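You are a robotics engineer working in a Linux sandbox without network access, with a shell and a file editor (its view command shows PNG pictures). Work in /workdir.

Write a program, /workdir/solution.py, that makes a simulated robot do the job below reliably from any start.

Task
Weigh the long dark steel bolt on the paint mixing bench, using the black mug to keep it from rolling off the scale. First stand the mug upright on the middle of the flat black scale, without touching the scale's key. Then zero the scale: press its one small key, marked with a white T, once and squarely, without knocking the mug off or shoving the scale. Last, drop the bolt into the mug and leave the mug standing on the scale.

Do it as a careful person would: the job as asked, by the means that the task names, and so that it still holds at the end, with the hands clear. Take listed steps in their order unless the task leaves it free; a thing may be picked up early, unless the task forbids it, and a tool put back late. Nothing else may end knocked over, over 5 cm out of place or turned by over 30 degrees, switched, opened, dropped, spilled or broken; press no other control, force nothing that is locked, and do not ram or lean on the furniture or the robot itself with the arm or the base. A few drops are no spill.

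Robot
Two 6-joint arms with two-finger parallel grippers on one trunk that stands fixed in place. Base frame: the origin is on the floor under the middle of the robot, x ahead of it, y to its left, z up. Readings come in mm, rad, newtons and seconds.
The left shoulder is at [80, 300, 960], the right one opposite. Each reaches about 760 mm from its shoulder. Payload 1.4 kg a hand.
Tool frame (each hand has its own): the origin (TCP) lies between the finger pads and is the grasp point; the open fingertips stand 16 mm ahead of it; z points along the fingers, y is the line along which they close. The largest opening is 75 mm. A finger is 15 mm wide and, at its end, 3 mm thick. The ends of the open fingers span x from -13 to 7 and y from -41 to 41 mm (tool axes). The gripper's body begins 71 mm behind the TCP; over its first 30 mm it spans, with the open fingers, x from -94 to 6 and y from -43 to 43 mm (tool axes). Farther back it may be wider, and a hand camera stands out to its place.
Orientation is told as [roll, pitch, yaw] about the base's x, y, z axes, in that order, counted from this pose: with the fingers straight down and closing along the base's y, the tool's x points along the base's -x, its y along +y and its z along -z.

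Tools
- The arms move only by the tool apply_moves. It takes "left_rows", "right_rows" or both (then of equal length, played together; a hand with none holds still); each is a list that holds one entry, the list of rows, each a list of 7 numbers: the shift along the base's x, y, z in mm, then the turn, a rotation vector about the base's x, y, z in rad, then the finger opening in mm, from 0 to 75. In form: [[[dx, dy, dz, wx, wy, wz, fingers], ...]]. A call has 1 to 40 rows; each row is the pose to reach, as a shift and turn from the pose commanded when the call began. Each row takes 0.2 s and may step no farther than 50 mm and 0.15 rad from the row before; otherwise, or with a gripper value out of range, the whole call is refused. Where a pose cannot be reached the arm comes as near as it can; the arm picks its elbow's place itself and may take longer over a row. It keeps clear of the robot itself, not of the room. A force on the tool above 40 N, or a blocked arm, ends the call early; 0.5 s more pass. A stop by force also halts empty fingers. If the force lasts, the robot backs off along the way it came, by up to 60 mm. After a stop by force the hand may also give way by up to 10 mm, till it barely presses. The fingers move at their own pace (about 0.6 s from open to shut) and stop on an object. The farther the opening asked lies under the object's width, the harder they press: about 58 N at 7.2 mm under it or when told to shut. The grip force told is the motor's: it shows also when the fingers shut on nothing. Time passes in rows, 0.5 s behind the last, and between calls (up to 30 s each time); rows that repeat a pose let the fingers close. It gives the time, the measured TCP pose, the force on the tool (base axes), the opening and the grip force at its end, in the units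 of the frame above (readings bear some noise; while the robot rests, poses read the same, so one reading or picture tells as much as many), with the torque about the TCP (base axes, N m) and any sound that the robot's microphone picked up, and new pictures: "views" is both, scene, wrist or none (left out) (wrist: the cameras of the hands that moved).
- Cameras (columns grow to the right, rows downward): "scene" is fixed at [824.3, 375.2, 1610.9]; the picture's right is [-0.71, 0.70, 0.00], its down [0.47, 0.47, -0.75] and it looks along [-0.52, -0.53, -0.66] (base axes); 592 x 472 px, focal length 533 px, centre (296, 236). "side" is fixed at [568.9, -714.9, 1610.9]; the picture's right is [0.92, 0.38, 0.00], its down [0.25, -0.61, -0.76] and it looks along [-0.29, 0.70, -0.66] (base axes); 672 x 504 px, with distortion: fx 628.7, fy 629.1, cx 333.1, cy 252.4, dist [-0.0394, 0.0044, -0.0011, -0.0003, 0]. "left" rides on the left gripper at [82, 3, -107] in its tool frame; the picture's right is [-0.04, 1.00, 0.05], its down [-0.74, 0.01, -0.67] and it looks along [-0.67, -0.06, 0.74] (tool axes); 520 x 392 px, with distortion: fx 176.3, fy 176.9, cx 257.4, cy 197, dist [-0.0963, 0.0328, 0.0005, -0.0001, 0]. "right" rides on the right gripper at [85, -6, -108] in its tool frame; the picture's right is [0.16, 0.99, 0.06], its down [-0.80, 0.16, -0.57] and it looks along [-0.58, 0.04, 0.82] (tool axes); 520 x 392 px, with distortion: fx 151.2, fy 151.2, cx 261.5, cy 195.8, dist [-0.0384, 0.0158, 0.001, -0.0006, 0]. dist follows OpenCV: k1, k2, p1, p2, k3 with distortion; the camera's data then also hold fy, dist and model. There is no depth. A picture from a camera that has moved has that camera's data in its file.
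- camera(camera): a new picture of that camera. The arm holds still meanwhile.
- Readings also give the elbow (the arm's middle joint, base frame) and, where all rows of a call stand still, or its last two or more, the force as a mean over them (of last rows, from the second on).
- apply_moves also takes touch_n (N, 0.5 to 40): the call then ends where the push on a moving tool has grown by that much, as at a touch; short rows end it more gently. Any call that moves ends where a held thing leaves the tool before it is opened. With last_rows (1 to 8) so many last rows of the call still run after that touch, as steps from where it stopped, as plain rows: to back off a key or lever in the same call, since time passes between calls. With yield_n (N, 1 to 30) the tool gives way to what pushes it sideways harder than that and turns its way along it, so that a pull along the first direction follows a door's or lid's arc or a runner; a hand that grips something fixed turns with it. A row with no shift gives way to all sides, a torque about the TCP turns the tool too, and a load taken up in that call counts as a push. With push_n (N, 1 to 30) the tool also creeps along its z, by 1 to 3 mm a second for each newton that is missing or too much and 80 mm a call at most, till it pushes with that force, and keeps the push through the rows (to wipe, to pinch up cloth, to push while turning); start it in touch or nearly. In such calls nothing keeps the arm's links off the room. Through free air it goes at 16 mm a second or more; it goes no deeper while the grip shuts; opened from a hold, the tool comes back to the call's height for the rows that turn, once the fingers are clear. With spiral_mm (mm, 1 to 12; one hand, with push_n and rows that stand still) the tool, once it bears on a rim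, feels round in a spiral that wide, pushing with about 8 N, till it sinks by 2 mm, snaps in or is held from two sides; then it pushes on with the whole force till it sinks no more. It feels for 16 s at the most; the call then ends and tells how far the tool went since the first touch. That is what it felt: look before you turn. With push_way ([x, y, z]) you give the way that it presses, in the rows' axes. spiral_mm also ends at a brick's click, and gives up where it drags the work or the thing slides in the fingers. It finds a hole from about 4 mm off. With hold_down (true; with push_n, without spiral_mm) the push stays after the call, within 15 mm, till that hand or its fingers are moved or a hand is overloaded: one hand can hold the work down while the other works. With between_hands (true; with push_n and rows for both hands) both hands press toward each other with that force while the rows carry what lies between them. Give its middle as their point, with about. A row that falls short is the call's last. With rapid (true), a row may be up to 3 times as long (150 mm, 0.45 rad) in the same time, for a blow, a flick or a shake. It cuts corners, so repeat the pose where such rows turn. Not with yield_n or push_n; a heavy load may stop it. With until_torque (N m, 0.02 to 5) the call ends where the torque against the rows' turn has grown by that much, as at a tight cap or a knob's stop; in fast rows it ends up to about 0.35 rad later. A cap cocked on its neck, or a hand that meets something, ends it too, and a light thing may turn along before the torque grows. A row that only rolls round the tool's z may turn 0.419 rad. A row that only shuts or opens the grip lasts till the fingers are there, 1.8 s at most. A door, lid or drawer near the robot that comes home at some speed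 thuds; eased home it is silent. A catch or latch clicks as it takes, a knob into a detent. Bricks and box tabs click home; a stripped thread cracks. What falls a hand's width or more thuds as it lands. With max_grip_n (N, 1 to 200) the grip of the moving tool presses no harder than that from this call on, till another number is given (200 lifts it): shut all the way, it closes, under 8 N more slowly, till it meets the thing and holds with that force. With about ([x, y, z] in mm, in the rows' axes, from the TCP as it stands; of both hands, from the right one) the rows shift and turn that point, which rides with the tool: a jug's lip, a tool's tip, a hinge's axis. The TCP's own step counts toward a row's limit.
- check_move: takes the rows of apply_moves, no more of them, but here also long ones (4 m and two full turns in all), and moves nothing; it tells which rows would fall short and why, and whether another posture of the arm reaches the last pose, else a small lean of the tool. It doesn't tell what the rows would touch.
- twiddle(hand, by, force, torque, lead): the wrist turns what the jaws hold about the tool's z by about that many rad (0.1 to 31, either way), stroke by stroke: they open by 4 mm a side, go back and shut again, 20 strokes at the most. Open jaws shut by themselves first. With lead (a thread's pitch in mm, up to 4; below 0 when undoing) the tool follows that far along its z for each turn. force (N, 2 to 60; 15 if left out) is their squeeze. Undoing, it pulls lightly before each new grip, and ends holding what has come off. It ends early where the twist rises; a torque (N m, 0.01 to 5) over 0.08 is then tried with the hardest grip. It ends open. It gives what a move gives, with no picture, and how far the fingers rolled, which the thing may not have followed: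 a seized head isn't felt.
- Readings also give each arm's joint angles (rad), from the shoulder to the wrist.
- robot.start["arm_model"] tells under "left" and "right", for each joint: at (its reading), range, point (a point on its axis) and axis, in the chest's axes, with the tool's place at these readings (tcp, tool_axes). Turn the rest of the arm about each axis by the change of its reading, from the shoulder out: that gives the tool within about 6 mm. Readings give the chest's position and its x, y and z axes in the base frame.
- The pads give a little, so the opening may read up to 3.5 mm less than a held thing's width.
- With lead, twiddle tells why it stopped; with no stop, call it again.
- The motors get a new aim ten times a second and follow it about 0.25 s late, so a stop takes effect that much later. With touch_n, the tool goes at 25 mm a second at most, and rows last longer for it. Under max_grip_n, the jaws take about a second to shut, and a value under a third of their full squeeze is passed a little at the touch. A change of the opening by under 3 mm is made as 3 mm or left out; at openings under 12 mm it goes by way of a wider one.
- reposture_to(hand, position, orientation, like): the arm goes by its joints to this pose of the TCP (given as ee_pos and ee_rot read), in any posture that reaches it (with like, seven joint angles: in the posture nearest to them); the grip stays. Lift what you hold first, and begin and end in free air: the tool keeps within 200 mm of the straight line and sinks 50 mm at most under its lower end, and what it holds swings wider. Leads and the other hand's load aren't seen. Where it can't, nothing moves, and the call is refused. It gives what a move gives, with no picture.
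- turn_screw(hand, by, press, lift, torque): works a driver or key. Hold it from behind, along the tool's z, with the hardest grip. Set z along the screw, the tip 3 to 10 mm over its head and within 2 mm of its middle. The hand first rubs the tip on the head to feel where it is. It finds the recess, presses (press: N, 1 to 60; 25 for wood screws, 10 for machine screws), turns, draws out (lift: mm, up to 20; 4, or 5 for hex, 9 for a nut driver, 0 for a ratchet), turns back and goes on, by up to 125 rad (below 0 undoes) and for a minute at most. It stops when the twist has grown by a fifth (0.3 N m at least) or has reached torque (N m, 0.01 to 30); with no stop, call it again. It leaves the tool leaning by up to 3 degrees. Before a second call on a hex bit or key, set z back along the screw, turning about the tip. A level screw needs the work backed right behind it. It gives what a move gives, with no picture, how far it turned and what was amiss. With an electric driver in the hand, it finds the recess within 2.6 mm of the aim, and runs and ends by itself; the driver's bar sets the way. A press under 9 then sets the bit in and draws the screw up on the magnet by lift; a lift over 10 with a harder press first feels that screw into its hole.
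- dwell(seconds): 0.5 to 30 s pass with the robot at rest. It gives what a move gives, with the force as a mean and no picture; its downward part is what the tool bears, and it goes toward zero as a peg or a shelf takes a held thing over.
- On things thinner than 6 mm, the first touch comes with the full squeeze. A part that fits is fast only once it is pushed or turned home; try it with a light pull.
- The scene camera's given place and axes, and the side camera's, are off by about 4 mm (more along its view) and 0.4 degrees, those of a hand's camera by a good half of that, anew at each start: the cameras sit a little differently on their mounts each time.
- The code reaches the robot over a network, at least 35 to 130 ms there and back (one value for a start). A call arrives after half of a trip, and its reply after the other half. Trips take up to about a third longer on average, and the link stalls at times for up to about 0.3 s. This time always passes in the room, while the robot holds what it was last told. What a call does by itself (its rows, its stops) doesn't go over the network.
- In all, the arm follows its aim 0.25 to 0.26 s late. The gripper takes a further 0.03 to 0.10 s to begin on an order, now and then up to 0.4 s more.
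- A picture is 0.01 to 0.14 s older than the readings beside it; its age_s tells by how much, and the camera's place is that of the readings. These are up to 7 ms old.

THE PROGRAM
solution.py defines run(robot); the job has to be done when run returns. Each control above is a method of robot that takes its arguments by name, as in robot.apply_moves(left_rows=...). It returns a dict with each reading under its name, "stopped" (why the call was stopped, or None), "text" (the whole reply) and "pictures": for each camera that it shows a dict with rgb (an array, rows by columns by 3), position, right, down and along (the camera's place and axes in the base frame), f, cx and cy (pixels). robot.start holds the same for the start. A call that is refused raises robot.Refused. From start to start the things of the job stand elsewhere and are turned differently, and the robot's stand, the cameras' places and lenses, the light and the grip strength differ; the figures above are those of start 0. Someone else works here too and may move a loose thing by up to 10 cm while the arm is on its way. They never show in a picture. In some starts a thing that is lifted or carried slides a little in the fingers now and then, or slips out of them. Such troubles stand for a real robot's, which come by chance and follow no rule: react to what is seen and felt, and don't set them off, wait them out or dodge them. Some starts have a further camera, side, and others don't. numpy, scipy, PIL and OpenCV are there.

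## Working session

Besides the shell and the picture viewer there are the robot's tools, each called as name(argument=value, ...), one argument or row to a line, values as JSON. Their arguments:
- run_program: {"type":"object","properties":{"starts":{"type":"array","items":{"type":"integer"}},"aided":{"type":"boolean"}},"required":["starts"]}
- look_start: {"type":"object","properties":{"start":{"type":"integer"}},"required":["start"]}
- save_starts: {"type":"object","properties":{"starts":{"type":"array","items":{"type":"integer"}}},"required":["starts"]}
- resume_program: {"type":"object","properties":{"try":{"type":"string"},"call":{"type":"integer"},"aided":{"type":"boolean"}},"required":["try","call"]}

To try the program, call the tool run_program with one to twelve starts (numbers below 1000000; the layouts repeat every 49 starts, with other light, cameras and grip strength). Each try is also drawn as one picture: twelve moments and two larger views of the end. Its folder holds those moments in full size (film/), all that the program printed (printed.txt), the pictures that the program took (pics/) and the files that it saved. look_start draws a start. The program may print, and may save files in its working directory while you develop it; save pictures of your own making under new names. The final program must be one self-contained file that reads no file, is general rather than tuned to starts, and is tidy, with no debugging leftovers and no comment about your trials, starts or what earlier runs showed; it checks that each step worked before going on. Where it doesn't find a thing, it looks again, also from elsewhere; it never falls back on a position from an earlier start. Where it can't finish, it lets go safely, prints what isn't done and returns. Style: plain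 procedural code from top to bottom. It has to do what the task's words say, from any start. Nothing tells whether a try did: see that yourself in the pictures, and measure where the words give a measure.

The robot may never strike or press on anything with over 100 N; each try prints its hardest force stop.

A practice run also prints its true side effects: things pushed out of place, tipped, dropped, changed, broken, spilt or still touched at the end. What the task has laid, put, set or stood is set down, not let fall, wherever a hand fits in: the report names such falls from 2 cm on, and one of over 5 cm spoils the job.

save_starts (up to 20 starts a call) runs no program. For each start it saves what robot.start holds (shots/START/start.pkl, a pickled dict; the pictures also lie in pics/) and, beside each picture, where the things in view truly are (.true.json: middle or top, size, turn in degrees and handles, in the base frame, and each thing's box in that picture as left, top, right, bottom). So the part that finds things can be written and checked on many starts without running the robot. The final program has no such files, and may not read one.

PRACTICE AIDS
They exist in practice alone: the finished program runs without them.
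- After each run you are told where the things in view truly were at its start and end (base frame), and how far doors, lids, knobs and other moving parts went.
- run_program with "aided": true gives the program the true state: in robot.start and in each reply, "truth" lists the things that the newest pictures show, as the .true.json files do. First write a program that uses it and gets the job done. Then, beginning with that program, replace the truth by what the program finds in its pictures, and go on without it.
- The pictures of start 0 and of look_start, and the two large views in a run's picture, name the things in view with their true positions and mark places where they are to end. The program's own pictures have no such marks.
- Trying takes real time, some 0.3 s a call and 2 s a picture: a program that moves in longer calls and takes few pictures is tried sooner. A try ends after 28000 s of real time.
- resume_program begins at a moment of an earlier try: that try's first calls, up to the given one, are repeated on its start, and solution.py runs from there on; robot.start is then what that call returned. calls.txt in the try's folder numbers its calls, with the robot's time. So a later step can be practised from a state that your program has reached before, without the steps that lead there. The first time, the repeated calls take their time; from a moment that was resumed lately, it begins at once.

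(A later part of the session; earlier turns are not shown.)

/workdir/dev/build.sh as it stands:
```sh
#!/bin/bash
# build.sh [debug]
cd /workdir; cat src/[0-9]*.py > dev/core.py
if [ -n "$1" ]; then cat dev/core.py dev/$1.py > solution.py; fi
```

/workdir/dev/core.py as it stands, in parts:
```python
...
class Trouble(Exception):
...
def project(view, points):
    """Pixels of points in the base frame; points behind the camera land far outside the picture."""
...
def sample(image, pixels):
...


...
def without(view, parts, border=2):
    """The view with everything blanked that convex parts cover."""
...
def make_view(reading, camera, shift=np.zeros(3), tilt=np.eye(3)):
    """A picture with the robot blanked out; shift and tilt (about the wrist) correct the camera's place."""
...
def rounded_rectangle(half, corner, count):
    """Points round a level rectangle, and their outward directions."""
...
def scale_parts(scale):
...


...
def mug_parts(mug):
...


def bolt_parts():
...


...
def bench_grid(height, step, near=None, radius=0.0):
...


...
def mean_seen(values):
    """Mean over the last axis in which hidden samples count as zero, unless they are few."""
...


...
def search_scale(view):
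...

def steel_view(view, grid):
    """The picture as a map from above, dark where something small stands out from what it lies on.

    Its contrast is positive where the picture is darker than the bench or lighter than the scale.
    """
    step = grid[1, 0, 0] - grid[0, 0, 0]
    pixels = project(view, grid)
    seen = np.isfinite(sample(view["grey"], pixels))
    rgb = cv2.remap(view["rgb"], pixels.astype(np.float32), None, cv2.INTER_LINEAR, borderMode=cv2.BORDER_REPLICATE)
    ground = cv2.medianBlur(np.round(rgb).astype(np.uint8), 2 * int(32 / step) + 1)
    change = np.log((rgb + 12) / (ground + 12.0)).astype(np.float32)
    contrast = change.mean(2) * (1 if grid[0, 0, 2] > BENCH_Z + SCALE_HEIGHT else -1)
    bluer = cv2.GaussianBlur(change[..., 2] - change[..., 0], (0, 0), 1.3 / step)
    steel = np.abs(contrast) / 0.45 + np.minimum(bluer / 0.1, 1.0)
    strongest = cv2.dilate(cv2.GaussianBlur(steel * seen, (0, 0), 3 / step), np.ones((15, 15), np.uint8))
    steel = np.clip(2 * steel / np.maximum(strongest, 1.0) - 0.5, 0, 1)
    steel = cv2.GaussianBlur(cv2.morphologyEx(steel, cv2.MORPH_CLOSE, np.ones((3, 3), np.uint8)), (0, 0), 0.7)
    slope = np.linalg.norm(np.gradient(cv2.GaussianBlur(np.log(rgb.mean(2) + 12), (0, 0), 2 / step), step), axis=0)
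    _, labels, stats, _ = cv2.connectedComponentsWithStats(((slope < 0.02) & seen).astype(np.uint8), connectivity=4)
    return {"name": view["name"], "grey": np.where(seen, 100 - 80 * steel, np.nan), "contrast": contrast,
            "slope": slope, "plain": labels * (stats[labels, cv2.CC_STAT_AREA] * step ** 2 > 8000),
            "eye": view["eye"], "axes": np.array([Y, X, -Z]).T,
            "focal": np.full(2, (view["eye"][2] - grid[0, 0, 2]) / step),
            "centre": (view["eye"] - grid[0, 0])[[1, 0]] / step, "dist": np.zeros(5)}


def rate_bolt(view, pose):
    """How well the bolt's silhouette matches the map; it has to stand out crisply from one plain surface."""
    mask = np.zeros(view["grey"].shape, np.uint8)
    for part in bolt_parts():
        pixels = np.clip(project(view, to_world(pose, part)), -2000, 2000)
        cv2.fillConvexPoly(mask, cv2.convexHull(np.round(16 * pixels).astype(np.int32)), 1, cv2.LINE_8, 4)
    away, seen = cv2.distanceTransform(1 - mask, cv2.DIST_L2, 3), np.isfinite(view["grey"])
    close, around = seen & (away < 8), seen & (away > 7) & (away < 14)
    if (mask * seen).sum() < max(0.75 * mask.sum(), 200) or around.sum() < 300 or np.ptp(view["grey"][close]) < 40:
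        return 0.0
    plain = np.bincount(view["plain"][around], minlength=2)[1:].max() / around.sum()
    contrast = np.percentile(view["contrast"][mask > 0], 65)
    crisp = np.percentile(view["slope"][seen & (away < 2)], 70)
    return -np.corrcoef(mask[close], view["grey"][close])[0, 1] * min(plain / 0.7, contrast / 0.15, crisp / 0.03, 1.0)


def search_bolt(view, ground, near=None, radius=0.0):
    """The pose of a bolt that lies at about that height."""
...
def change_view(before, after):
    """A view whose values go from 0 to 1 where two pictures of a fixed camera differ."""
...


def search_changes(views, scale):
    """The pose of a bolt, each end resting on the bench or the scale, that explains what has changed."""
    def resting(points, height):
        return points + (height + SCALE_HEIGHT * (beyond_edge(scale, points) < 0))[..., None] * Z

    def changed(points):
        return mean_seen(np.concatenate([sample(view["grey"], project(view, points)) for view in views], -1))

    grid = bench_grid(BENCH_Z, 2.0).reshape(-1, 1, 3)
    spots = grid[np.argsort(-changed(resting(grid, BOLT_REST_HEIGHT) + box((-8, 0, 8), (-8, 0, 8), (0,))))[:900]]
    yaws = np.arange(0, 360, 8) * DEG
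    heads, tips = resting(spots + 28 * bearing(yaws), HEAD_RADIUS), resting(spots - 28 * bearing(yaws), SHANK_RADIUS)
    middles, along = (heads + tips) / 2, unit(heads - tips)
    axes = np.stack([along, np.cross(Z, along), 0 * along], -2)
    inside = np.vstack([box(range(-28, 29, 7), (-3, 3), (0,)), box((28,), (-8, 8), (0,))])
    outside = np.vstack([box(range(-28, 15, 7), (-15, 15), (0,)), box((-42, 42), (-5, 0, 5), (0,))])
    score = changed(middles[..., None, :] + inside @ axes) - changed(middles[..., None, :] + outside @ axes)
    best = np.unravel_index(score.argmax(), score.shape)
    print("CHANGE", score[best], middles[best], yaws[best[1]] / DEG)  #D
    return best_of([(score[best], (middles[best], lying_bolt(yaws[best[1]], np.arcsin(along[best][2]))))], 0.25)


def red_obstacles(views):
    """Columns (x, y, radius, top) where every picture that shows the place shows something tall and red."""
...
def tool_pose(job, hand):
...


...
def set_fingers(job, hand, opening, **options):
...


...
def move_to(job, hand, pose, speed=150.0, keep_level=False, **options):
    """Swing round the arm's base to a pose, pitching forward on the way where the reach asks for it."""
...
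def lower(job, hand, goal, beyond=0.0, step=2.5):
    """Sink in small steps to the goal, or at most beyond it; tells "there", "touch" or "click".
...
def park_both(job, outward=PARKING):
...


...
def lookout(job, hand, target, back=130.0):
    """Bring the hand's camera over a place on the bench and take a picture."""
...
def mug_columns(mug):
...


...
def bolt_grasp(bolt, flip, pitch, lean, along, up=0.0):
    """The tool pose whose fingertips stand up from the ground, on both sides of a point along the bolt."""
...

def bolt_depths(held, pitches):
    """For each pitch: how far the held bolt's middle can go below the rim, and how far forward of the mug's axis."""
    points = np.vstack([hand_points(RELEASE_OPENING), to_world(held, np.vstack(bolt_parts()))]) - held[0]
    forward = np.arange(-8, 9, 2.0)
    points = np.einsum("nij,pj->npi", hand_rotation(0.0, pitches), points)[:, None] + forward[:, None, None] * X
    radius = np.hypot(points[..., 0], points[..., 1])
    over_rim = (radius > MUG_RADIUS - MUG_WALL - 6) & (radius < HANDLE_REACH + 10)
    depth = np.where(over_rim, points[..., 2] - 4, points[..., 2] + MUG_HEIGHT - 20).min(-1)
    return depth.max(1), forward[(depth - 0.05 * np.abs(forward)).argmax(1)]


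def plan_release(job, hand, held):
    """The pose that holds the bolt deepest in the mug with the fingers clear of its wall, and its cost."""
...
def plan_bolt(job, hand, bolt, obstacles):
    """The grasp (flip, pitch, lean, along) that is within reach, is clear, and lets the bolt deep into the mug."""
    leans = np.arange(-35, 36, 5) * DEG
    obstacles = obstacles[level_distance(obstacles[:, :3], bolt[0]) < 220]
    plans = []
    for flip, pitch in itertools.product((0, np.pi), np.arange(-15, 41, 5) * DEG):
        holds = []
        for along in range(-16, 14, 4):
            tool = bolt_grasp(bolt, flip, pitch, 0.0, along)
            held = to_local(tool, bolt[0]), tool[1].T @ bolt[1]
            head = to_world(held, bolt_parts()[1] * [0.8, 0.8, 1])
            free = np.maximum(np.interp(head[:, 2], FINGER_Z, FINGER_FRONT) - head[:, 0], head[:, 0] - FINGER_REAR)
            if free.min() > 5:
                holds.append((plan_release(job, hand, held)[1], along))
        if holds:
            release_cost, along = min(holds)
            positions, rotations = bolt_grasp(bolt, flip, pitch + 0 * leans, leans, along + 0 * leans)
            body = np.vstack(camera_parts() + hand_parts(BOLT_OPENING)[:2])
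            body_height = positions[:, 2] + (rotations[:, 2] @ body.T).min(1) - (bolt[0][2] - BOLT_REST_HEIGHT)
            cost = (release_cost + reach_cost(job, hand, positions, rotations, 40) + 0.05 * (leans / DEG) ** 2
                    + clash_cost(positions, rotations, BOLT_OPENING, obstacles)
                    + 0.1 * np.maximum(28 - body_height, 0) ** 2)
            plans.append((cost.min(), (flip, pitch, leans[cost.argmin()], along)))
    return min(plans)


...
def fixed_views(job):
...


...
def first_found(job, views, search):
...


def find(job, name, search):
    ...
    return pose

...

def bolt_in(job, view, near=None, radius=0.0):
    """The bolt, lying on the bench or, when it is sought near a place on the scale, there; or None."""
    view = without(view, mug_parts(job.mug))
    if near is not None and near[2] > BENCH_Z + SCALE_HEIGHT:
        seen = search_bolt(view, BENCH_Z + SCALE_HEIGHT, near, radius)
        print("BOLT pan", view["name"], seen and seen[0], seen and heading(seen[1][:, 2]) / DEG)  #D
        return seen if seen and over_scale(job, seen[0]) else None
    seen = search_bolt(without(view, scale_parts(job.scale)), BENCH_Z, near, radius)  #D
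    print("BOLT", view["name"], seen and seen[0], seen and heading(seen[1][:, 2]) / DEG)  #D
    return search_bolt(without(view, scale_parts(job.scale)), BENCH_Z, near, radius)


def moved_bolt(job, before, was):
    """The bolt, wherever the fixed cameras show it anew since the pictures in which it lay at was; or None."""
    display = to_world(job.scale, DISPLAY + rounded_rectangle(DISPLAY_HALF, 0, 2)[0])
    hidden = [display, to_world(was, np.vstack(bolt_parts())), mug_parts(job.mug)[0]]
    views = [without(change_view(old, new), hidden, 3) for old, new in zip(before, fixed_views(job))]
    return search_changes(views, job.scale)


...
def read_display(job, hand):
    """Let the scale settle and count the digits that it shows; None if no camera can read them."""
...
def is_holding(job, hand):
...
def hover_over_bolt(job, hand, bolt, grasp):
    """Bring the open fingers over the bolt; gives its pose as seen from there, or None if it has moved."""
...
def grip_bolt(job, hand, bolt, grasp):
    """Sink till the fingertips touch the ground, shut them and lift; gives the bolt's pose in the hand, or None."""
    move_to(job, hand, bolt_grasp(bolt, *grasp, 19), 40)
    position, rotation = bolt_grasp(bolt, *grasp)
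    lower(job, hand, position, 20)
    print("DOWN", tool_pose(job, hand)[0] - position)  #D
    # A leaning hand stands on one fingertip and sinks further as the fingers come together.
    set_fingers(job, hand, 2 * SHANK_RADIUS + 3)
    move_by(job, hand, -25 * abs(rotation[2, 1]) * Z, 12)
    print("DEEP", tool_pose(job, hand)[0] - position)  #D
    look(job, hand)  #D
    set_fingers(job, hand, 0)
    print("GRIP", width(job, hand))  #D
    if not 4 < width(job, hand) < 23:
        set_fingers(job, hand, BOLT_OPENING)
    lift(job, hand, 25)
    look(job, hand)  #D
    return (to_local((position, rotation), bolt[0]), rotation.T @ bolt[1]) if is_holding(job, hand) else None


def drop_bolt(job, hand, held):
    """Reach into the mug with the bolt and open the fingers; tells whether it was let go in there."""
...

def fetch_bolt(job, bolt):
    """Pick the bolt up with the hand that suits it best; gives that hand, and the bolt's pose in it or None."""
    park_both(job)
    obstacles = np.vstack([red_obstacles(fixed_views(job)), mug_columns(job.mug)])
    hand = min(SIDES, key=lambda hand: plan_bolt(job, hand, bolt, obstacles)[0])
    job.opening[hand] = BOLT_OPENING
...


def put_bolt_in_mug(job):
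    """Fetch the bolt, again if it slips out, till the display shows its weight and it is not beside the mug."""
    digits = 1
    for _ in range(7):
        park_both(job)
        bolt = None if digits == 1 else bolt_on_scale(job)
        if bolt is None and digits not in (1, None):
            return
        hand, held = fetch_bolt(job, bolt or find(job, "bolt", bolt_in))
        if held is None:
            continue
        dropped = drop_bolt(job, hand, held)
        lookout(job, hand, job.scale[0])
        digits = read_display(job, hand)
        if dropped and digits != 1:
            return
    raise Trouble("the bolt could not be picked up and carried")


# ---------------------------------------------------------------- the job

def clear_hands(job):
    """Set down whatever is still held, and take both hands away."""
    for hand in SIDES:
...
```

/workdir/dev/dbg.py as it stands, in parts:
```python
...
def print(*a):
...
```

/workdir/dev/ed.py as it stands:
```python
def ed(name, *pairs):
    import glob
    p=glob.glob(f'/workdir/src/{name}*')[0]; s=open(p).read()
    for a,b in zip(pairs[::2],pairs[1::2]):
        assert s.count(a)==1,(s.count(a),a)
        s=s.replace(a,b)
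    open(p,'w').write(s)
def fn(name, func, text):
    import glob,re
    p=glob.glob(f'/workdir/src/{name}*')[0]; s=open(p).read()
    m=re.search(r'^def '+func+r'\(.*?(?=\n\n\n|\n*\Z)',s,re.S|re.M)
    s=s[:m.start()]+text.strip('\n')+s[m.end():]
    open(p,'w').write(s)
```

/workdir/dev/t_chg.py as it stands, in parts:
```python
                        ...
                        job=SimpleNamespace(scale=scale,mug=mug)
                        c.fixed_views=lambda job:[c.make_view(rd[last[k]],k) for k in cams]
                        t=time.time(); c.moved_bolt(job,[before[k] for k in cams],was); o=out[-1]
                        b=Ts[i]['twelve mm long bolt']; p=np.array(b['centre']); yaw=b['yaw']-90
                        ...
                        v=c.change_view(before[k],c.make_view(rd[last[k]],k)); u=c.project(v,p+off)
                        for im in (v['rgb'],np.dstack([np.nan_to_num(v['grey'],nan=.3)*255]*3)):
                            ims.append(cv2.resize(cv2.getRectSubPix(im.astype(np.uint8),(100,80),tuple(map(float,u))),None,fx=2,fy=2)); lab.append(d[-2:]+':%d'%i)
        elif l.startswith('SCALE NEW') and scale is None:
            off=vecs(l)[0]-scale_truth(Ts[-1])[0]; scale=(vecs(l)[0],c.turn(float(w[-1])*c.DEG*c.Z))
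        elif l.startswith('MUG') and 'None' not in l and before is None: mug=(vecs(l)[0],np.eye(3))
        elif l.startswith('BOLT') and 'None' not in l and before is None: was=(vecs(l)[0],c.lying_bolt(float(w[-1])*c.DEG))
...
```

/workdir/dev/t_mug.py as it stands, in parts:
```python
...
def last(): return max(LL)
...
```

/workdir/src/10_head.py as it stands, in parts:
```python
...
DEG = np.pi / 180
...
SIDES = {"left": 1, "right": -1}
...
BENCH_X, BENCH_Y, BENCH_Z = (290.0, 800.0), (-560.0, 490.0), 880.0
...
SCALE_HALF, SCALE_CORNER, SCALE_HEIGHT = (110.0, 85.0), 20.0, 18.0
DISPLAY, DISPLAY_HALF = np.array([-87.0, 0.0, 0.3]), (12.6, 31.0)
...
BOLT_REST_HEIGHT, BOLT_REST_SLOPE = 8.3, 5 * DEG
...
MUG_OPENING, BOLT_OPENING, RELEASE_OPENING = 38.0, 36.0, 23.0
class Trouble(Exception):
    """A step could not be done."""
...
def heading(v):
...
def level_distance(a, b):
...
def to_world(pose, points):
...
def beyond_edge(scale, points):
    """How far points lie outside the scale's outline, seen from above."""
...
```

View /workdir/view/a.png

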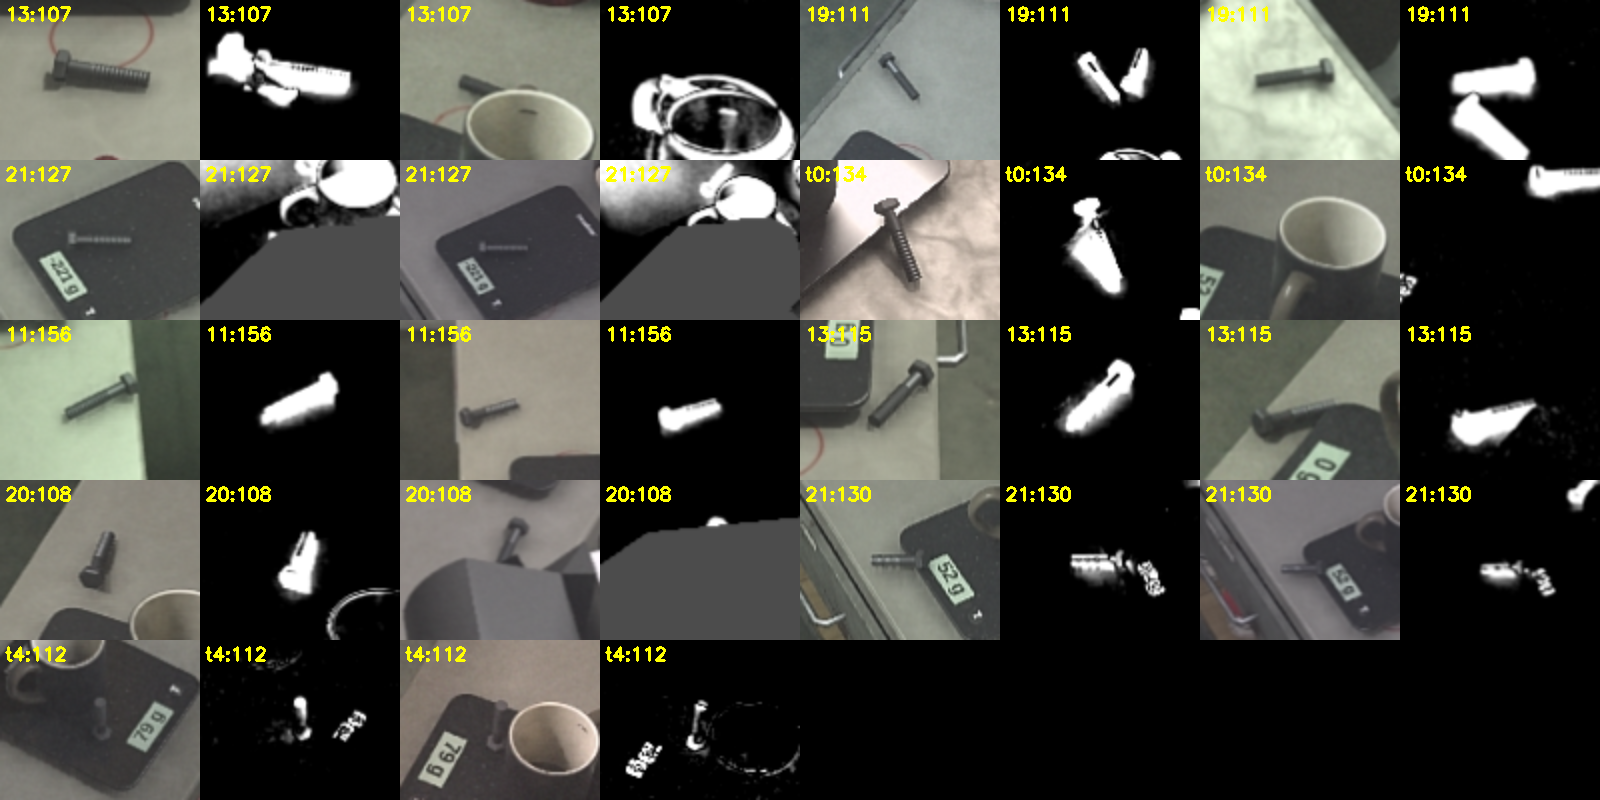

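```bash
cd /workdir/dev && cat > tmp.py <<'EOF'
from ed import *
import re,glob
p=glob.glob('/workdir/src/35*')[0]; s=open(p).read()
s=re.sub(r'def change_view.*?\n\n\n','',s,flags=re.S); open(p,'w').write(s)
ed('35','def steel_view(view, grid):','def steel_view(view, grid, before=None):',
'''    Its contrast is positive where the picture is darker than the bench or lighter than the scale.
''','''    What it lies on is taken from an earlier picture of the same camera, if one is given.
''',
'''    rgb = cv2.remap(view["rgb"], pixels.astype(np.float32), None, cv2.INTER_LINEAR, borderMode=cv2.BORDER_REPLICATE)
    ground = cv2.medianBlur(np.round(rgb).astype(np.uint8), 2 * int(32 / step) + 1)
''','''    rgb, ground = (cv2.remap(source["rgb"], pixels, None, cv2.INTER_LINEAR, borderMode=cv2.BORDER_REPLICATE)
                   for source in (view, before or view))
    if before is None:
        ground = cv2.medianBlur(np.round(rgb).astype(np.uint8), 2 * int(32 / step) + 1)
''','''    pixels = project(view, grid)
    seen =''','''    pixels = project(view, grid).astype(np.float32)
    seen =''',
'''    contrast = change.mean(2) * (1 if grid[0, 0, 2] > BENCH_Z + SCALE_HEIGHT else -1)
''','''    darker = -change.mean(2)
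''','np.abs(contrast) / 0.45','np.abs(darker) / 0.45','"contrast": contrast,\n            "slope": slope, "plain"','"darker": darker, "slope": slope,\n            "plain"',
'contrast = np.percentile(view["contrast"]','darker = np.percentile(view["darker"]','contrast / 0.15','darker / 0.15',
'it has to stand out crisply from one plain surface.','it has to be dark and crisp, on one plain surface.',
'def search_changes(views, scale):','def search_changes(views, before, scale):',
'that explains what has changed."""','that explains how pictures have changed."""',
'''        return mean_seen(np.concatenate([sample(view["grey"], project(view, points)) for view in views], -1))

''','''        return mean_seen(np.concatenate([100 - sample(view["grey"], project(view, points)) for view in maps], -1)) / 80

    maps = [steel_view(new, bench_grid(BENCH_Z + BOLT_REST_HEIGHT, 1.5), old) for new, old in zip(views, before)]
''')
fn('50','bolt_in','''
def bolt_in(job, view, near=None, radius=0.0):
    """The bolt, lying free on the bench, or None."""
    seen = search_bolt(without(view, scale_parts(job.scale) + mug_parts(job.mug)), BENCH_Z, near, radius)
    print("BOLT", view["name"], seen and seen[0], seen and heading(seen[1][:, 2]) / DEG)  #D
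    return seen if seen and seen[0][0] > job.scale[0][0] - 200 else None
''')
fn('50','moved_bolt','''
def moved_bolt(job, before, was):
    """The bolt, wherever the fixed cameras show it anew since the pictures in which it lay at was; or None."""
    display = to_world(job.scale, DISPLAY + rounded_rectangle(DISPLAY_HALF, 0, 2)[0])
    hidden = [display, to_world(was, np.vstack(bolt_parts())), mug_parts(job.mug)[0]]
    return search_changes([without(view, hidden, 3) for view in fixed_views(job)], before, job.scale)
''')
fn('50','fetch_bolt','''
def fetch_bolt(job, bolt, obstacles):
    """Pick the bolt up with the hand that suits it best; gives that hand, and the bolt's pose in it or None."""
    hand = min(SIDES, key=lambda hand: plan_bolt(job, hand, bolt, obstacles)[0])
    job.opening[hand] = BOLT_OPENING
    bolt = bolt_in(job, lookout(job, hand, bolt[0], 30), bolt[0], 120) or bolt
    cost, grasp = plan_bolt(job, hand, bolt, obstacles)
    print("PLAN bolt", hand, cost, np.array(grasp) / [DEG, DEG, DEG, 1])  #D
    if cost > 110 and level_distance(bolt[0], job.mug[0]) < 120:
        raise Trouble("the bolt lies too close to the mug to be picked up")
    bolt = hover_over_bolt(job, hand, bolt, grasp)
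    return hand, bolt and grip_bolt(job, hand, bolt, grasp)
''')
fn('50','put_bolt_in_mug','''
def put_bolt_in_mug(job):
    """Fetch the bolt, again if it slips out, till the display shows its weight and it is nowhere but in the mug."""
    bolt = first_place = find(job, "bolt", bolt_in)
    park_both(job)
    before = list(fixed_views(job))
    obstacles = red_obstacles(before)
    for _ in range(8):
        hand, held = fetch_bolt(job, bolt, np.vstack([obstacles, mug_columns(job.mug)]))
        digits = 1
        if held is not None:
            dropped = drop_bolt(job, hand, held)
            lookout(job, hand, job.scale[0])
            digits = read_display(job, hand)
            if dropped and digits != 1:
                return
        park_both(job)
        bolt = first_found(job, fixed_views(job), bolt_in) or moved_bolt(job, before, first_place)
        if bolt is None and digits == 2:
            return
        bolt = bolt or find(job, "bolt", bolt_in)
    raise Trouble("the bolt could not be picked up and carried")
''')
ed('45','''                holds.append((plan_release(job, hand, held)[1], along))''','''                edge = abs(beyond_edge(job.scale, to_world(bolt, along * Z)))
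                holds.append((plan_release(job, hand, held)[1] + 2 * max(30 - edge, 0), along))''')
EOF
python tmp.py; ./build.sh
python - <<'EOF'
s=open('/workdir/dev/t_chg.py').read()
s=s.replace("c.make_view(rd[last[k]],k)","c.make_view(rd[last[k]],k,SH[k])")
s=s.replace("v=c.change_view(before[k],c.make_view(rd[last[k]],k,SH[k])); u=c.project(v,p+off)","v0=c.make_view(rd[last[k]],k,SH[k]); v1=c.steel_view(v0,c.bench_grid(888.3,1.5),before[k])")
s=s.replace("for im in (v['rgb'],np.dstack([np.nan_to_num(v['grey'],nan=.3)*255]*3)):","for v,im in ((v0,v0['rgb']),(v1,np.dstack([np.nan_to_num(v1['grey'],nan=60)*2.5]*3))):\n                            u=c.project(v,p+off)")
s=s.replace("c.DEG*c.Z))\n","c.DEG*c.Z)); SH=None\n        elif l.startswith('SCALE') and SH is None:\n            SH={k:scale[0]-c.search_scale(c.make_view(rd[last[k]],k))[0] for k in ('scene','side')}\n")
open('/workdir/dev/t_chg.py','w').write(s)
EOF
python t_chg.py '012*'
```

```text
012_start0 134 2 0.75 [ 4. -0.  0.] 160 edge 15 z 17 | 012_start0 134 1 0.75 [ 4. -0.  0.] 160 edge 15 z 17
012_start11 156 2 0.93 [ 1. -0.  1.] -90 edge 79 z 7 | 012_start11 156 1 0.98 [ 1. -0.  1.] -90 edge 79 z 7
012_start13 115 2 0.90 [-0. -4.  1.] 5 edge 20 z 7 | 012_start13 115 1 0.95 [-0. -4.  1.] 5 edge 20 z 7
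012_start20 108 2 0.93 [ 2. -2.  0.] -1 edge 72 z 8 | 012_start20 108 1 0.92 [ 2. -2.  0.] -1 edge 72 z 8
012_start21 130 2 0.82 [-3.  0. -1.] -90 edge 11 z 18 | 012_start21 130 1 0.89 [-1. -2. -1.] -90 edge 11 z 18
012_start4 112 2 0.26 [ 18.   7. -24.] 36 edge -47 z 50 | 012_start4 112 1 0.37 [-30.   5. -24.] -100 edge -47 z 50
```

View /workdir/view/a.png

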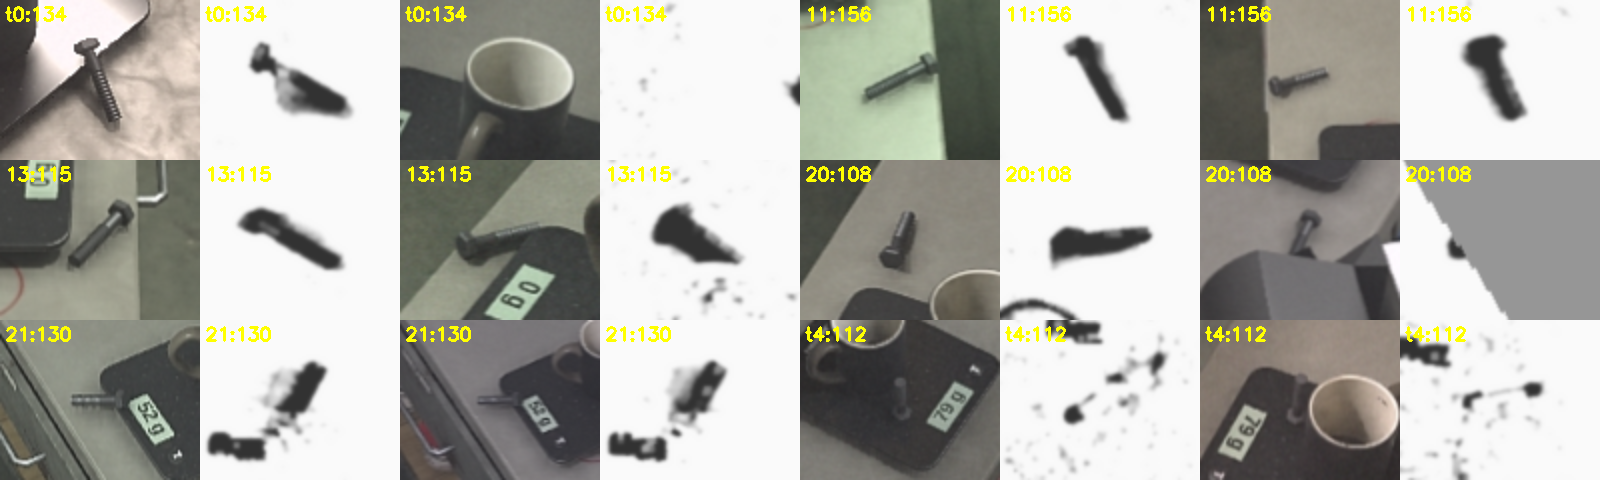

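```bash
cd /workdir/dev && cat > tmp.py <<'EOF'
from ed import *
ed('35','''    steel = np.abs(darker) / 0.45 + np.minimum(bluer / 0.1, 1.0)
''','''    steel = np.abs(darker) / 0.45 + np.minimum(bluer / 0.1, 1.0) * (ground.mean(2) > 0.65 * np.median(ground))
''','], 0.25)','], 0.3)')
ed('50','''    move_to(job, hand, bolt_grasp(bolt, *grasp, 19), 40)
    position, rotation = bolt_grasp(bolt, *grasp)
    lower(job, hand, position, 20)
''','''    above, rotation = bolt_grasp(bolt, *grasp, 19)
    position, _ = bolt_grasp(bolt, *grasp)
    aside = finger_room(job.scale, bolt, grasp[3])
    move_to(job, hand, (above + aside, rotation), 40)
    lower(job, hand, position + aside, 20)
''')
ed('45','''def bolt_depths(held, pitches):''','''def finger_room(scale, bolt, along):
    """The shift of an open hand that brings its finger into the gap between the bolt and the scale's side."""
    point, across = to_world(bolt, along * Z), bolt[1][:, 1]
    gap = beyond_edge(scale, point)
    return across * (beyond_edge(scale, point + across) - gap) * np.clip((BOLT_OPENING - gap) / 2, 0, 10) * (gap > 0)


def bolt_depths(held, pitches):''')
EOF
python tmp.py; ./build.sh; python t_chg.py '012*'; cat t_fixed.py | head -30; cat > inj.py <<'EOF'

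_drop, _send = drop_bolt, send
_state = {'n': 0, 'budget': None}
def send(job, hand, shifts, turns=np.zeros(3), **options):
    b = _state['budget']
    if b is None or not is_holding(job, hand):
        return _send(job, hand, shifts, turns, **options)
    if b > len(shifts):
        _state['budget'] -= len(shifts)
        return _send(job, hand, shifts, turns, **options)
    _state['budget'] = None
    _send(job, hand, shifts[:b], (turns + 0 * shifts)[:b])
    set_fingers(job, hand, 23); set_fingers(job, hand, 0)
    print('SLIP', tool_pose(job, hand)[0] - job.mug[0])
    return 'the held thing left the tool'
def drop_bolt(job, hand, held):
    _state['n'] += 1
    if _state['n'] > 4:
        return _drop(job, hand, held)
    _state['budget'] = int(np.random.default_rng().integers(4, 42))
    out = _drop(job, hand, held)
    _state['budget'] = None
    print('INJECT')
    park_both(job); list(fixed_views(job))
    return out
EOF
cd ..; cat dev/core.py dev/inj.py dev/dbg.py > solution.py
```

```text
012_start0 134 2 0.74 [ 4. -0.  0.] 160 edge 15 z 17 | 012_start0 134 1 0.74 [ 4. -0.  0.] 160 edge 15 z 17
012_start11 156 2 0.93 [ 1. -0.  1.] -90 edge 79 z 7 | 012_start11 156 1 0.98 [ 1. -0.  1.] -90 edge 79 z 7
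012_start13 115 2 0.90 [ 2. -2.  1.] 5 edge 20 z 7 | 012_start13 115 1 0.95 [-0. -4.  1.] 5 edge 20 z 7
012_start20 108 2 0.93 [ 2. -2.  0.] -1 edge 72 z 8 | 012_start20 108 1 0.92 [ 2. -2.  0.] -1 edge 72 z 8
012_start21 130 2 0.81 [-3.  0. -1.] -90 edge 11 z 18 | 012_start21 130 1 0.87 [-1. -2. -1.] -90 edge 11 z 18
012_start4 112 2 0.25 [  4. -21. -24.] -36 edge -47 z 50 | 012_start4 112 1 0.29 [  8. -19. -24.] -36 edge -47 z 50
from common import *
import core as c, time, sys
from multiprocessing import Pool
last=[]
ob=c.best_of
def bo(f,l):
    last[:]=sorted([(round(float(a),2),p) for a,p in f],key=lambda x:-x[0]); return ob(f,l)
c.best_of=bo
def second(p):
    return max([a for a,q in last if np.linalg.norm((q[0]-p)[:2])>35],default=0)
def one(s):
    d=load(s); t=truth(s); out=[]
    for cam in ('scene','side'):
        if cam not in d['pictures']: continue
        v=c.make_view(d,cam); t0=time.time()
        o,R=scale_truth(t); m,ma=mug_truth(t); b=t['twelve mm long bolt']
        r=[]
        for name,f,tp in (('scale',lambda v,z:c.search_scale(v),o),('mug',c.search_mug,m),('bolt',c.search_bolt,np.array(b['centre']))):
            p=f(c.without(v,c.scale_parts(sp)) if name=="bolt" and sp else v,880)
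            if name=="scale": sp=p
            e=np.nan if p is None else np.linalg.norm((p[0]-tp)[:2])
            a=0 if p is None or name=='mug' else (c.wrapped(c.heading(p[1][:,0])-c.heading(R[:,0])) if name=='scale' else c.wrapped(c.heading(p[1][:,2])-np.radians(b['yaw']-90)))
            r+=[e,np.degrees(a),last[0][0] if last else 0,second(tp)]
        out.append((s,cam,np.array(r),time.time()-t0))
    return out
if __name__=='__main__':
    S=[int(a) for a in sys.argv[1:]] or starts()
    with Pool(2) as P: res=sum(P.map(one,S),[])
    A=np.array([r[2] for r in res])
    for s,cam,r,t in res:
```

run_program(
  starts=[1,3,5,12,14,22],
  aided=true,
)

```text
start 1: the program ran to its end; ended at 369 s after 232 calls; force stops 0; side effects: none; picture: runs/013_start1/film.png
truly, at the start (base frame, mm): mug middle [493.0, -86.0, 937.0], turned -140.0 degrees; kitchen scale pan top [542.0, 99.0, 907.0], turned -84.0 degrees; kitchen scale tare button middle [444.0, 34.0, 908.0], slid to -0.0 (shut 0.0, open 2.0); twelve mm long bolt middle [558.0, 256.0, 898.0], turned 142.0 degrees; spray gun cup middle [388.0, 486.0, 947.0], turned -97.0 degrees; engine enamel tin middle [383.0, 631.0, 938.0], turned -98.0 degrees; stirring stick middle [491.0, -469.0, 893.0], turned -72.0 degrees; mixing bench right drawer middle [537.0, -287.0, 750.0], slid to 0.0 (shut 0.0, open 336.0); spray gun cup middle [527.0, 499.0, 947.0], turned -98.0 degrees; engine enamel tin middle [357.0, 776.0, 938.0], turned -76.0 degrees; gun washer start button middle [572.0, 544.0, 959.0], slid to -0.0 (shut 0.0, open 4.0); mixing cup middle [675.0, -204.0, 944.0], turned -47.0 degrees; mixing bench middle drawer middle [474.0, 333.0, 750.0], slid to 0.0 (shut 0.0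, open 336.0); gun washer air valve middle [526.0, 718.0, 949.0], turned to -0.0 degrees (shut 0.0, open 90.0)
truly, at the end (base frame, mm): mug middle [543.0, 81.0, 955.0], turned -96.0 degrees; kitchen scale pan top [542.0, 99.0, 907.0], turned -84.0 degrees; kitchen scale tare button middle [444.0, 34.0, 908.0], slid to -0.0 (shut 0.0, open 2.0); spray gun cup middle [388.0, 486.0, 947.0], turned -97.0 degrees; engine enamel tin middle [383.0, 631.0, 938.0], turned -98.0 degrees; stirring stick middle [491.0, -469.0, 893.0], turned -72.0 degrees; spray gun cup middle [527.0, 499.0, 947.0], turned -98.0 degrees; gun washer start button middle [572.0, 544.0, 959.0], slid to -0.0 (shut 0.0, open 4.0); engine enamel tin middle [357.0, 776.0, 938.0], turned -76.0 degrees; gun washer air valve middle [526.0, 718.0, 949.0], turned to -0.0 degrees (shut 0.0, open 90.0); mixing bench middle drawer middle [474.0, 333.0, 750.0], slid to 0.0 (shut 0.0, open 336.0)
truly, parts that move: kitchen scale tare button slides from 0 (shut) to 2 (open) mm: -0 at the start, -0 to 1.3 on the way, -0 at the end; mixing bench right drawer slides from 0 (shut) to 336 (open) mm: 0 at the start, 0 to 0 on the way, 0 at the end; gun washer start button slides from 0 (shut) to 4 (open) mm: -0 at the start, -0 to -0 on the way, -0 at the end; mixing bench middle drawer slides from 0 (shut) to 336 (open) mm: 0 at the start, 0 to 0 on the way, 0 at the end; gun washer air valve turns from 0 (shut) to 90 (open) degrees: -0 at the start, -0 to -0 on the way, -0 at the end; gun washer lid turns from 0 (shut) to 88 (open) degrees: -0 at the start, -0 to -0 on the way, -0 at the end

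start 3: the program ran to its end; ended at 265 s after 156 calls; force stops 0; side effects: none; picture: runs/013_start3/film.png
truly, at the start (base frame, mm): mug middle [531.0, -269.0, 933.0], turned 60.0 degrees; kitchen scale pan top [562.0, -93.0, 903.0], turned -87.0 degrees; kitchen scale tare button middle [461.0, -153.0, 904.0], slid to -0.0 (shut 0.0, open 2.0); twelve mm long bolt middle [496.0, 166.0, 894.0], turned 97.0 degrees; spray gun cup middle [447.0, 273.0, 943.0], turned -126.0 degrees; engine enamel tin middle [466.0, 431.0, 934.0], turned -129.0 degrees; indicator lens middle [463.0, -321.0, 720.0], turned 125.0 degrees; mixing bench right drawer middle [535.0, -357.0, 746.0], slid to 46.7 (shut 0.0, open 336.0); mixing bench middle drawer middle [548.0, 268.0, 746.0], slid to 0.0 (shut 0.0, open 336.0); indicator lens middle [551.0, -261.0, 720.0], turned -90.0 degrees; engine enamel tin middle [409.0, 592.0, 934.0], turned -79.0 degrees; kitchen scale middle [544.0, -94.0, 894.0], turned -87.0 degrees; spray gun cup middle [623.0, 312.0, 943.0], turned -63.0 degrees; stirring stick middle [536.0, -555.0, 889.0], turned -26.0 degrees; gun washer start button middle [656.0, 474.0, 955.0], slid to -0.0 (shut 0.0, open 4.0)
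truly, at the end (base frame, mm): mug middle [564.0, -76.0, 951.0], turned 82.0 degrees; kitchen scale pan top [562.0, -93.0, 903.0], turned -87.0 degrees; kitchen scale tare button middle [461.0, -153.0, 904.0], slid to -0.0 (shut 0.0, open 2.0); engine enamel tin middle [409.0, 592.0, 934.0], turned -79.0 degrees; engine enamel tin middle [466.0, 431.0, 934.0], turned -129.0 degrees; spray gun cup middle [447.0, 273.0, 943.0], turned -126.0 degrees; stirring stick middle [536.0, -555.0, 889.0], turned -26.0 degrees; gun washer start button middle [656.0, 474.0, 955.0], slid to -0.0 (shut 0.0, open 4.0); indicator lens middle [463.0, -321.0, 720.0], turned 125.0 degrees; gun washer air valve middle [619.0, 650.0, 945.0], turned to -0.0 degrees (shut 0.0, open 90.0); spray gun cup middle [623.0, 312.0, 943.0], turned -63.0 degrees; mixing bench right drawer middle [535.0, -357.0, 746.0], slid to 46.7 (shut 0.0, open 336.0)
truly, parts that move: kitchen scale tare button slides from 0 (shut) to 2 (open) mm: -0 at the start, -0 to 2 on the way, -0 at the end; mixing bench right drawer slides from 0 (shut) to 336 (open) mm: 46.7 at the start, 46.7 to 46.7 on the way, 46.7 at the end; mixing bench middle drawer slides from 0 (shut) to 336 (open) mm: 0 at the start, 0 to 0 on the way, 0 at the end; gun washer start button slides from 0 (shut) to 4 (open) mm: -0 at the start, -0 to -0 on the way, -0 at the end; gun washer air valve turns from 0 (shut) to 90 (open) degrees: -0 at the start, -0 to -0 on the way, -0 at the end; gun washer lid turns from 0 (shut) to 88 (open) degrees: -0 at the start, -0 to -0 on the way, -0 at the end

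start 5: the program ran to its end; ended at 521 s after 350 calls; force stops 0; side effects: none; picture: runs/013_start5/film.png
truly, at the start (base frame, mm): mug middle [604.0, -228.0, 932.0], turned -127.0 degrees; kitchen scale pan top [593.0, -38.0, 903.0], turned -83.0 degrees; kitchen scale tare button middle [496.0, -105.0, 904.0], slid to -0.0 (shut 0.0, open 2.0); twelve mm long bolt middle [554.0, 200.0, 893.0], turned 17.0 degrees; spray gun cup middle [434.0, 347.0, 942.0], turned -96.0 degrees; mixing bench middle drawer middle [528.0, 196.0, 745.0], slid to 0.0 (shut 0.0, open 336.0); engine enamel tin middle [426.0, 492.0, 934.0], turned -97.0 degrees; spray gun cup middle [572.0, 362.0, 942.0], turned -97.0 degrees; mixing bench right drawer middle [599.0, -423.0, 745.0], slid to 0.0 (shut 0.0, open 336.0); gun washer start button middle [623.0, 408.0, 955.0], slid to -0.0 (shut 0.0, open 4.0); kitchen scale middle [575.0, -40.0, 894.0], turned -83.0 degrees; stirring stick middle [556.0, -606.0, 889.0], turned -71.0 degrees; engine enamel tin middle [399.0, 636.0, 934.0], turned -75.0 degrees; gun washer air valve middle [575.0, 582.0, 945.0], turned to -0.0 degrees (shut 0.0, open 90.0)
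truly, at the end (base frame, mm): mug middle [594.0, -51.0, 950.0], turned -92.0 degrees; kitchen scale pan top [593.0, -38.0, 903.0], turned -83.0 degrees; kitchen scale tare button middle [496.0, -105.0, 904.0], slid to -0.0 (shut 0.0, open 2.0); twelve mm long bolt middle [594.0, -37.0, 942.0], turned -156.0 degrees; engine enamel tin middle [426.0, 492.0, 934.0], turned -97.0 degrees; spray gun cup middle [434.0, 347.0, 942.0], turned -96.0 degrees; engine enamel tin middle [399.0, 636.0, 934.0], turned -75.0 degrees; stirring stick middle [556.0, -606.0, 889.0], turned -71.0 degrees; spray gun cup middle [572.0, 362.0, 942.0], turned -97.0 degrees; gun washer air valve middle [575.0, 582.0, 945.0], turned to -0.0 degrees (shut 0.0, open 90.0); gun washer start button middle [623.0, 408.0, 955.0], slid to -0.0 (shut 0.0, open 4.0)
truly, parts that move: kitchen scale tare button slides from 0 (shut) to 2 (open) mm: -0 at the start, -0 to 2 on the way, -0 at the end; mixing bench middle drawer slides from 0 (shut) to 336 (open) mm: 0 at the start, 0 to 0 on the way, 0 at the end; mixing bench right drawer slides from 0 (shut) to 336 (open) mm: 0 at the start, 0 to 0 on the way, 0 at the end; gun washer start button slides from 0 (shut) to 4 (open) mm: -0 at the start, -0 to -0 on the way, -0 at the end; gun washer air valve turns from 0 (shut) to 90 (open) degrees: -0 at the start, -0 to -0 on the way, -0 at the end; gun washer lid turns from 0 (shut) to 88 (open) degrees: -0 at the start, -0 to -0 on the way, -0 at the end
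Not done: drop the bolt into the mug; see that the mug still stands on the scale. Reason: the bolt could not be picked up and carried.

start 12: the program ran to its end; ended at 486 s after 344 calls; force stops 0; side effects: none; picture: runs/013_start12/film.png
truly, at the start (base frame, mm): mug middle [470.0, -171.0, 919.0], turned -26.0 degrees; kitchen scale pan top [548.0, 27.0, 890.0], turned -96.0 degrees; kitchen scale tare button middle [439.0, -17.0, 891.0], slid to -0.0 (shut 0.0, open 2.0); twelve mm long bolt middle [559.0, 177.0, 880.0], turned -64.0 degrees; stirring stick middle [441.0, -445.0, 876.0], turned -84.0 degrees; spray gun cup middle [475.0, 438.0, 929.0], turned -108.0 degrees; mixing bench right drawer middle [523.0, -276.0, 732.0], slid to 0.0 (shut 0.0, open 336.0); mixing bench middle drawer middle [587.0, 344.0, 732.0], slid to 0.0 (shut 0.0, open 336.0); spray gun cup middle [615.0, 422.0, 929.0], turned -109.0 degrees; engine enamel tin middle [500.0, 581.0, 921.0], turned -110.0 degrees; kitchen scale middle [530.0, 29.0, 881.0], turned -96.0 degrees; mixing cup middle [661.0, -384.0, 927.0], turned -97.0 degrees; mixing cup middle [674.0, -529.0, 927.0], turned -96.0 degrees
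truly, at the end (base frame, mm): mug middle [567.0, 29.0, 937.0], turned -1.0 degrees; kitchen scale tare button middle [437.0, -17.0, 891.0], slid to -0.0 (shut 0.0, open 2.0); twelve mm long bolt middle [632.0, 103.0, 879.0], turned 66.0 degrees; spray gun cup middle [475.0, 438.0, 929.0], turned -108.0 degrees; stirring stick middle [441.0, -445.0, 876.0], turned -84.0 degrees; engine enamel tin middle [500.0, 581.0, 921.0], turned -110.0 degrees; engine enamel tin middle [505.0, 727.0, 921.0], turned -88.0 degrees; spray gun cup middle [615.0, 422.0, 929.0], turned -109.0 degrees; mixing cup middle [661.0, -384.0, 927.0], turned -97.0 degrees; mixing cup middle [674.0, -529.0, 927.0], turned -96.0 degrees
truly, parts that move: kitchen scale tare button slides from 0 (shut) to 2 (open) mm: -0 at the start, -0 to 2 on the way, -0 at the end; mixing bench right drawer slides from 0 (shut) to 336 (open) mm: 0 at the start, 0 to 0 on the way, 0 at the end; mixing bench middle drawer slides from 0 (shut) to 336 (open) mm: 0 at the start, 0 to 0 on the way, 0 at the end; gun washer start button slides from 0 (shut) to 4 (open) mm: -0 at the start, -0 to -0 on the way, -0 at the end
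Not done: drop the bolt into the mug; see that the mug still stands on the scale. Reason: the bolt could not be picked up and carried.

start 14: the program ran to its end; ended at 223 s after 148 calls; force stops 0; side effects: none; picture: runs/013_start14/film.png
truly, at the start (base frame, mm): mug middle [467.0, -231.0, 927.0], turned 172.0 degrees; kitchen scale pan top [543.0, -24.0, 897.0], turned -84.0 degrees; kitchen scale tare button middle [445.0, -89.0, 899.0], slid to -0.0 (shut 0.0, open 2.0); twelve mm long bolt middle [442.0, 198.0, 888.0], turned 44.0 degrees; spray gun cup middle [388.0, 363.0, 937.0], turned -97.0 degrees; spray gun cup middle [527.0, 377.0, 937.0], turned -98.0 degrees; engine enamel tin middle [383.0, 508.0, 928.0], turned -98.0 degrees; mixing bench middle drawer middle [509.0, 363.0, 740.0], slid to 0.0 (shut 0.0, open 336.0); stirring stick middle [584.0, -414.0, 883.0], turned -126.0 degrees; mixing bench right drawer middle [572.0, -257.0, 740.0], slid to 0.0 (shut 0.0, open 336.0); kitchen scale middle [525.0, -26.0, 888.0], turned -84.0 degrees; mixing cup middle [711.0, -285.0, 935.0], turned -127.0 degrees; engine enamel tin middle [357.0, 653.0, 928.0], turned -76.0 degrees
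truly, at the end (base frame, mm): mug middle [530.0, -22.0, 945.0], turned -131.0 degrees; kitchen scale tare button middle [445.0, -89.0, 899.0], slid to -0.0 (shut 0.0, open 2.0); engine enamel tin middle [383.0, 508.0, 928.0], turned -98.0 degrees; spray gun cup middle [388.0, 363.0, 937.0], turned -97.0 degrees; engine enamel tin middle [357.0, 653.0, 928.0], turned -76.0 degrees; spray gun cup middle [527.0, 377.0, 937.0], turned -98.0 degrees; stirring stick middle [584.0, -414.0, 883.0], turned -126.0 degrees
truly, parts that move: kitchen scale tare button slides from 0 (shut) to 2 (open) mm: -0 at the start, -0 to 2 on the way, -0 at the end; mixing bench middle drawer slides from 0 (shut) to 336 (open) mm: 0 at the start, 0 to 0 on the way, 0 at the end; mixing bench right drawer slides from 0 (shut) to 336 (open) mm: 0 at the start, 0 to 0 on the way, 0 at the end; gun washer start button slides from 0 (shut) to 4 (open) mm: -0 at the start, -0 to -0 on the way, -0 at the end; gun washer air valve turns from 0 (shut) to 90 (open) degrees: -0 at the start, -0 to -0 on the way, -0 at the end

start 22: the program ran to its end; ended at 222 s after 147 calls; force stops 0; side effects: none; picture: runs/013_start22/film.png
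truly, at the start (base frame, mm): mug middle [593.0, -276.0, 924.0], turned -70.0 degrees; kitchen scale pan top [572.0, -93.0, 894.0], turned -91.0 degrees; kitchen scale tare button middle [467.0, -146.0, 895.0], slid to -0.0 (shut 0.0, open 2.0); twelve mm long bolt middle [518.0, 151.0, 885.0], turned 54.0 degrees; spray gun cup middle [484.0, 320.0, 934.0], turned -85.0 degrees; indicator lens middle [424.0, -210.0, 711.0], turned -104.0 degrees; mixing bench right drawer middle [508.0, -304.0, 737.0], slid to 64.2 (shut 0.0, open 336.0); engine enamel tin middle [507.0, 482.0, 925.0], turned -122.0 degrees; stirring stick middle [538.0, -458.0, 880.0], turned -89.0 degrees; indicator lens middle [532.0, -210.0, 711.0], turned -95.0 degrees; spray gun cup middle [618.0, 333.0, 934.0], turned -149.0 degrees; mixing bench middle drawer middle [589.0, 317.0, 737.0], slid to 0.0 (shut 0.0, open 336.0); kitchen scale middle [554.0, -93.0, 885.0], turned -91.0 degrees; engine enamel tin middle [474.0, 601.0, 925.0], turned -83.0 degrees; mixing cup middle [720.0, -405.0, 931.0], turned -106.0 degrees
truly, at the end (base frame, mm): mug middle [582.0, -104.0, 942.0], turned -44.0 degrees; kitchen scale pan top [572.0, -93.0, 894.0], turned -91.0 degrees; kitchen scale tare button middle [467.0, -146.0, 895.0], slid to -0.0 (shut 0.0, open 2.0); engine enamel tin middle [507.0, 482.0, 925.0], turned -122.0 degrees; engine enamel tin middle [474.0, 601.0, 925.0], turned -83.0 degrees; spray gun cup middle [484.0, 320.0, 934.0], turned -85.0 degrees; stirring stick middle [538.0, -458.0, 880.0], turned -89.0 degrees; underseal tin middle [482.0, 752.0, 925.0], turned -105.0 degrees; spray gun cup middle [618.0, 333.0, 934.0], turned -149.0 degrees; mixing bench right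 drawer middle [508.0, -304.0, 737.0], slid to 64.2 (shut 0.0, open 336.0)
truly, parts that move: kitchen scale tare button slides from 0 (shut) to 2 (open) mm: -0 at the start, -0 to 2 on the way, -0 at the end; mixing bench right drawer slides from 0 (shut) to 336 (open) mm: 64.2 at the start, 64.2 to 64.2 on the way, 64.2 at the end; mixing bench middle drawer slides from 0 (shut) to 336 (open) mm: 0 at the start, 0 to 0 on the way, 0 at the end; gun washer start button slides from 0 (shut) to 4 (open) mm: -0 at the start, -0 to -0 on the way, -0 at the end
```

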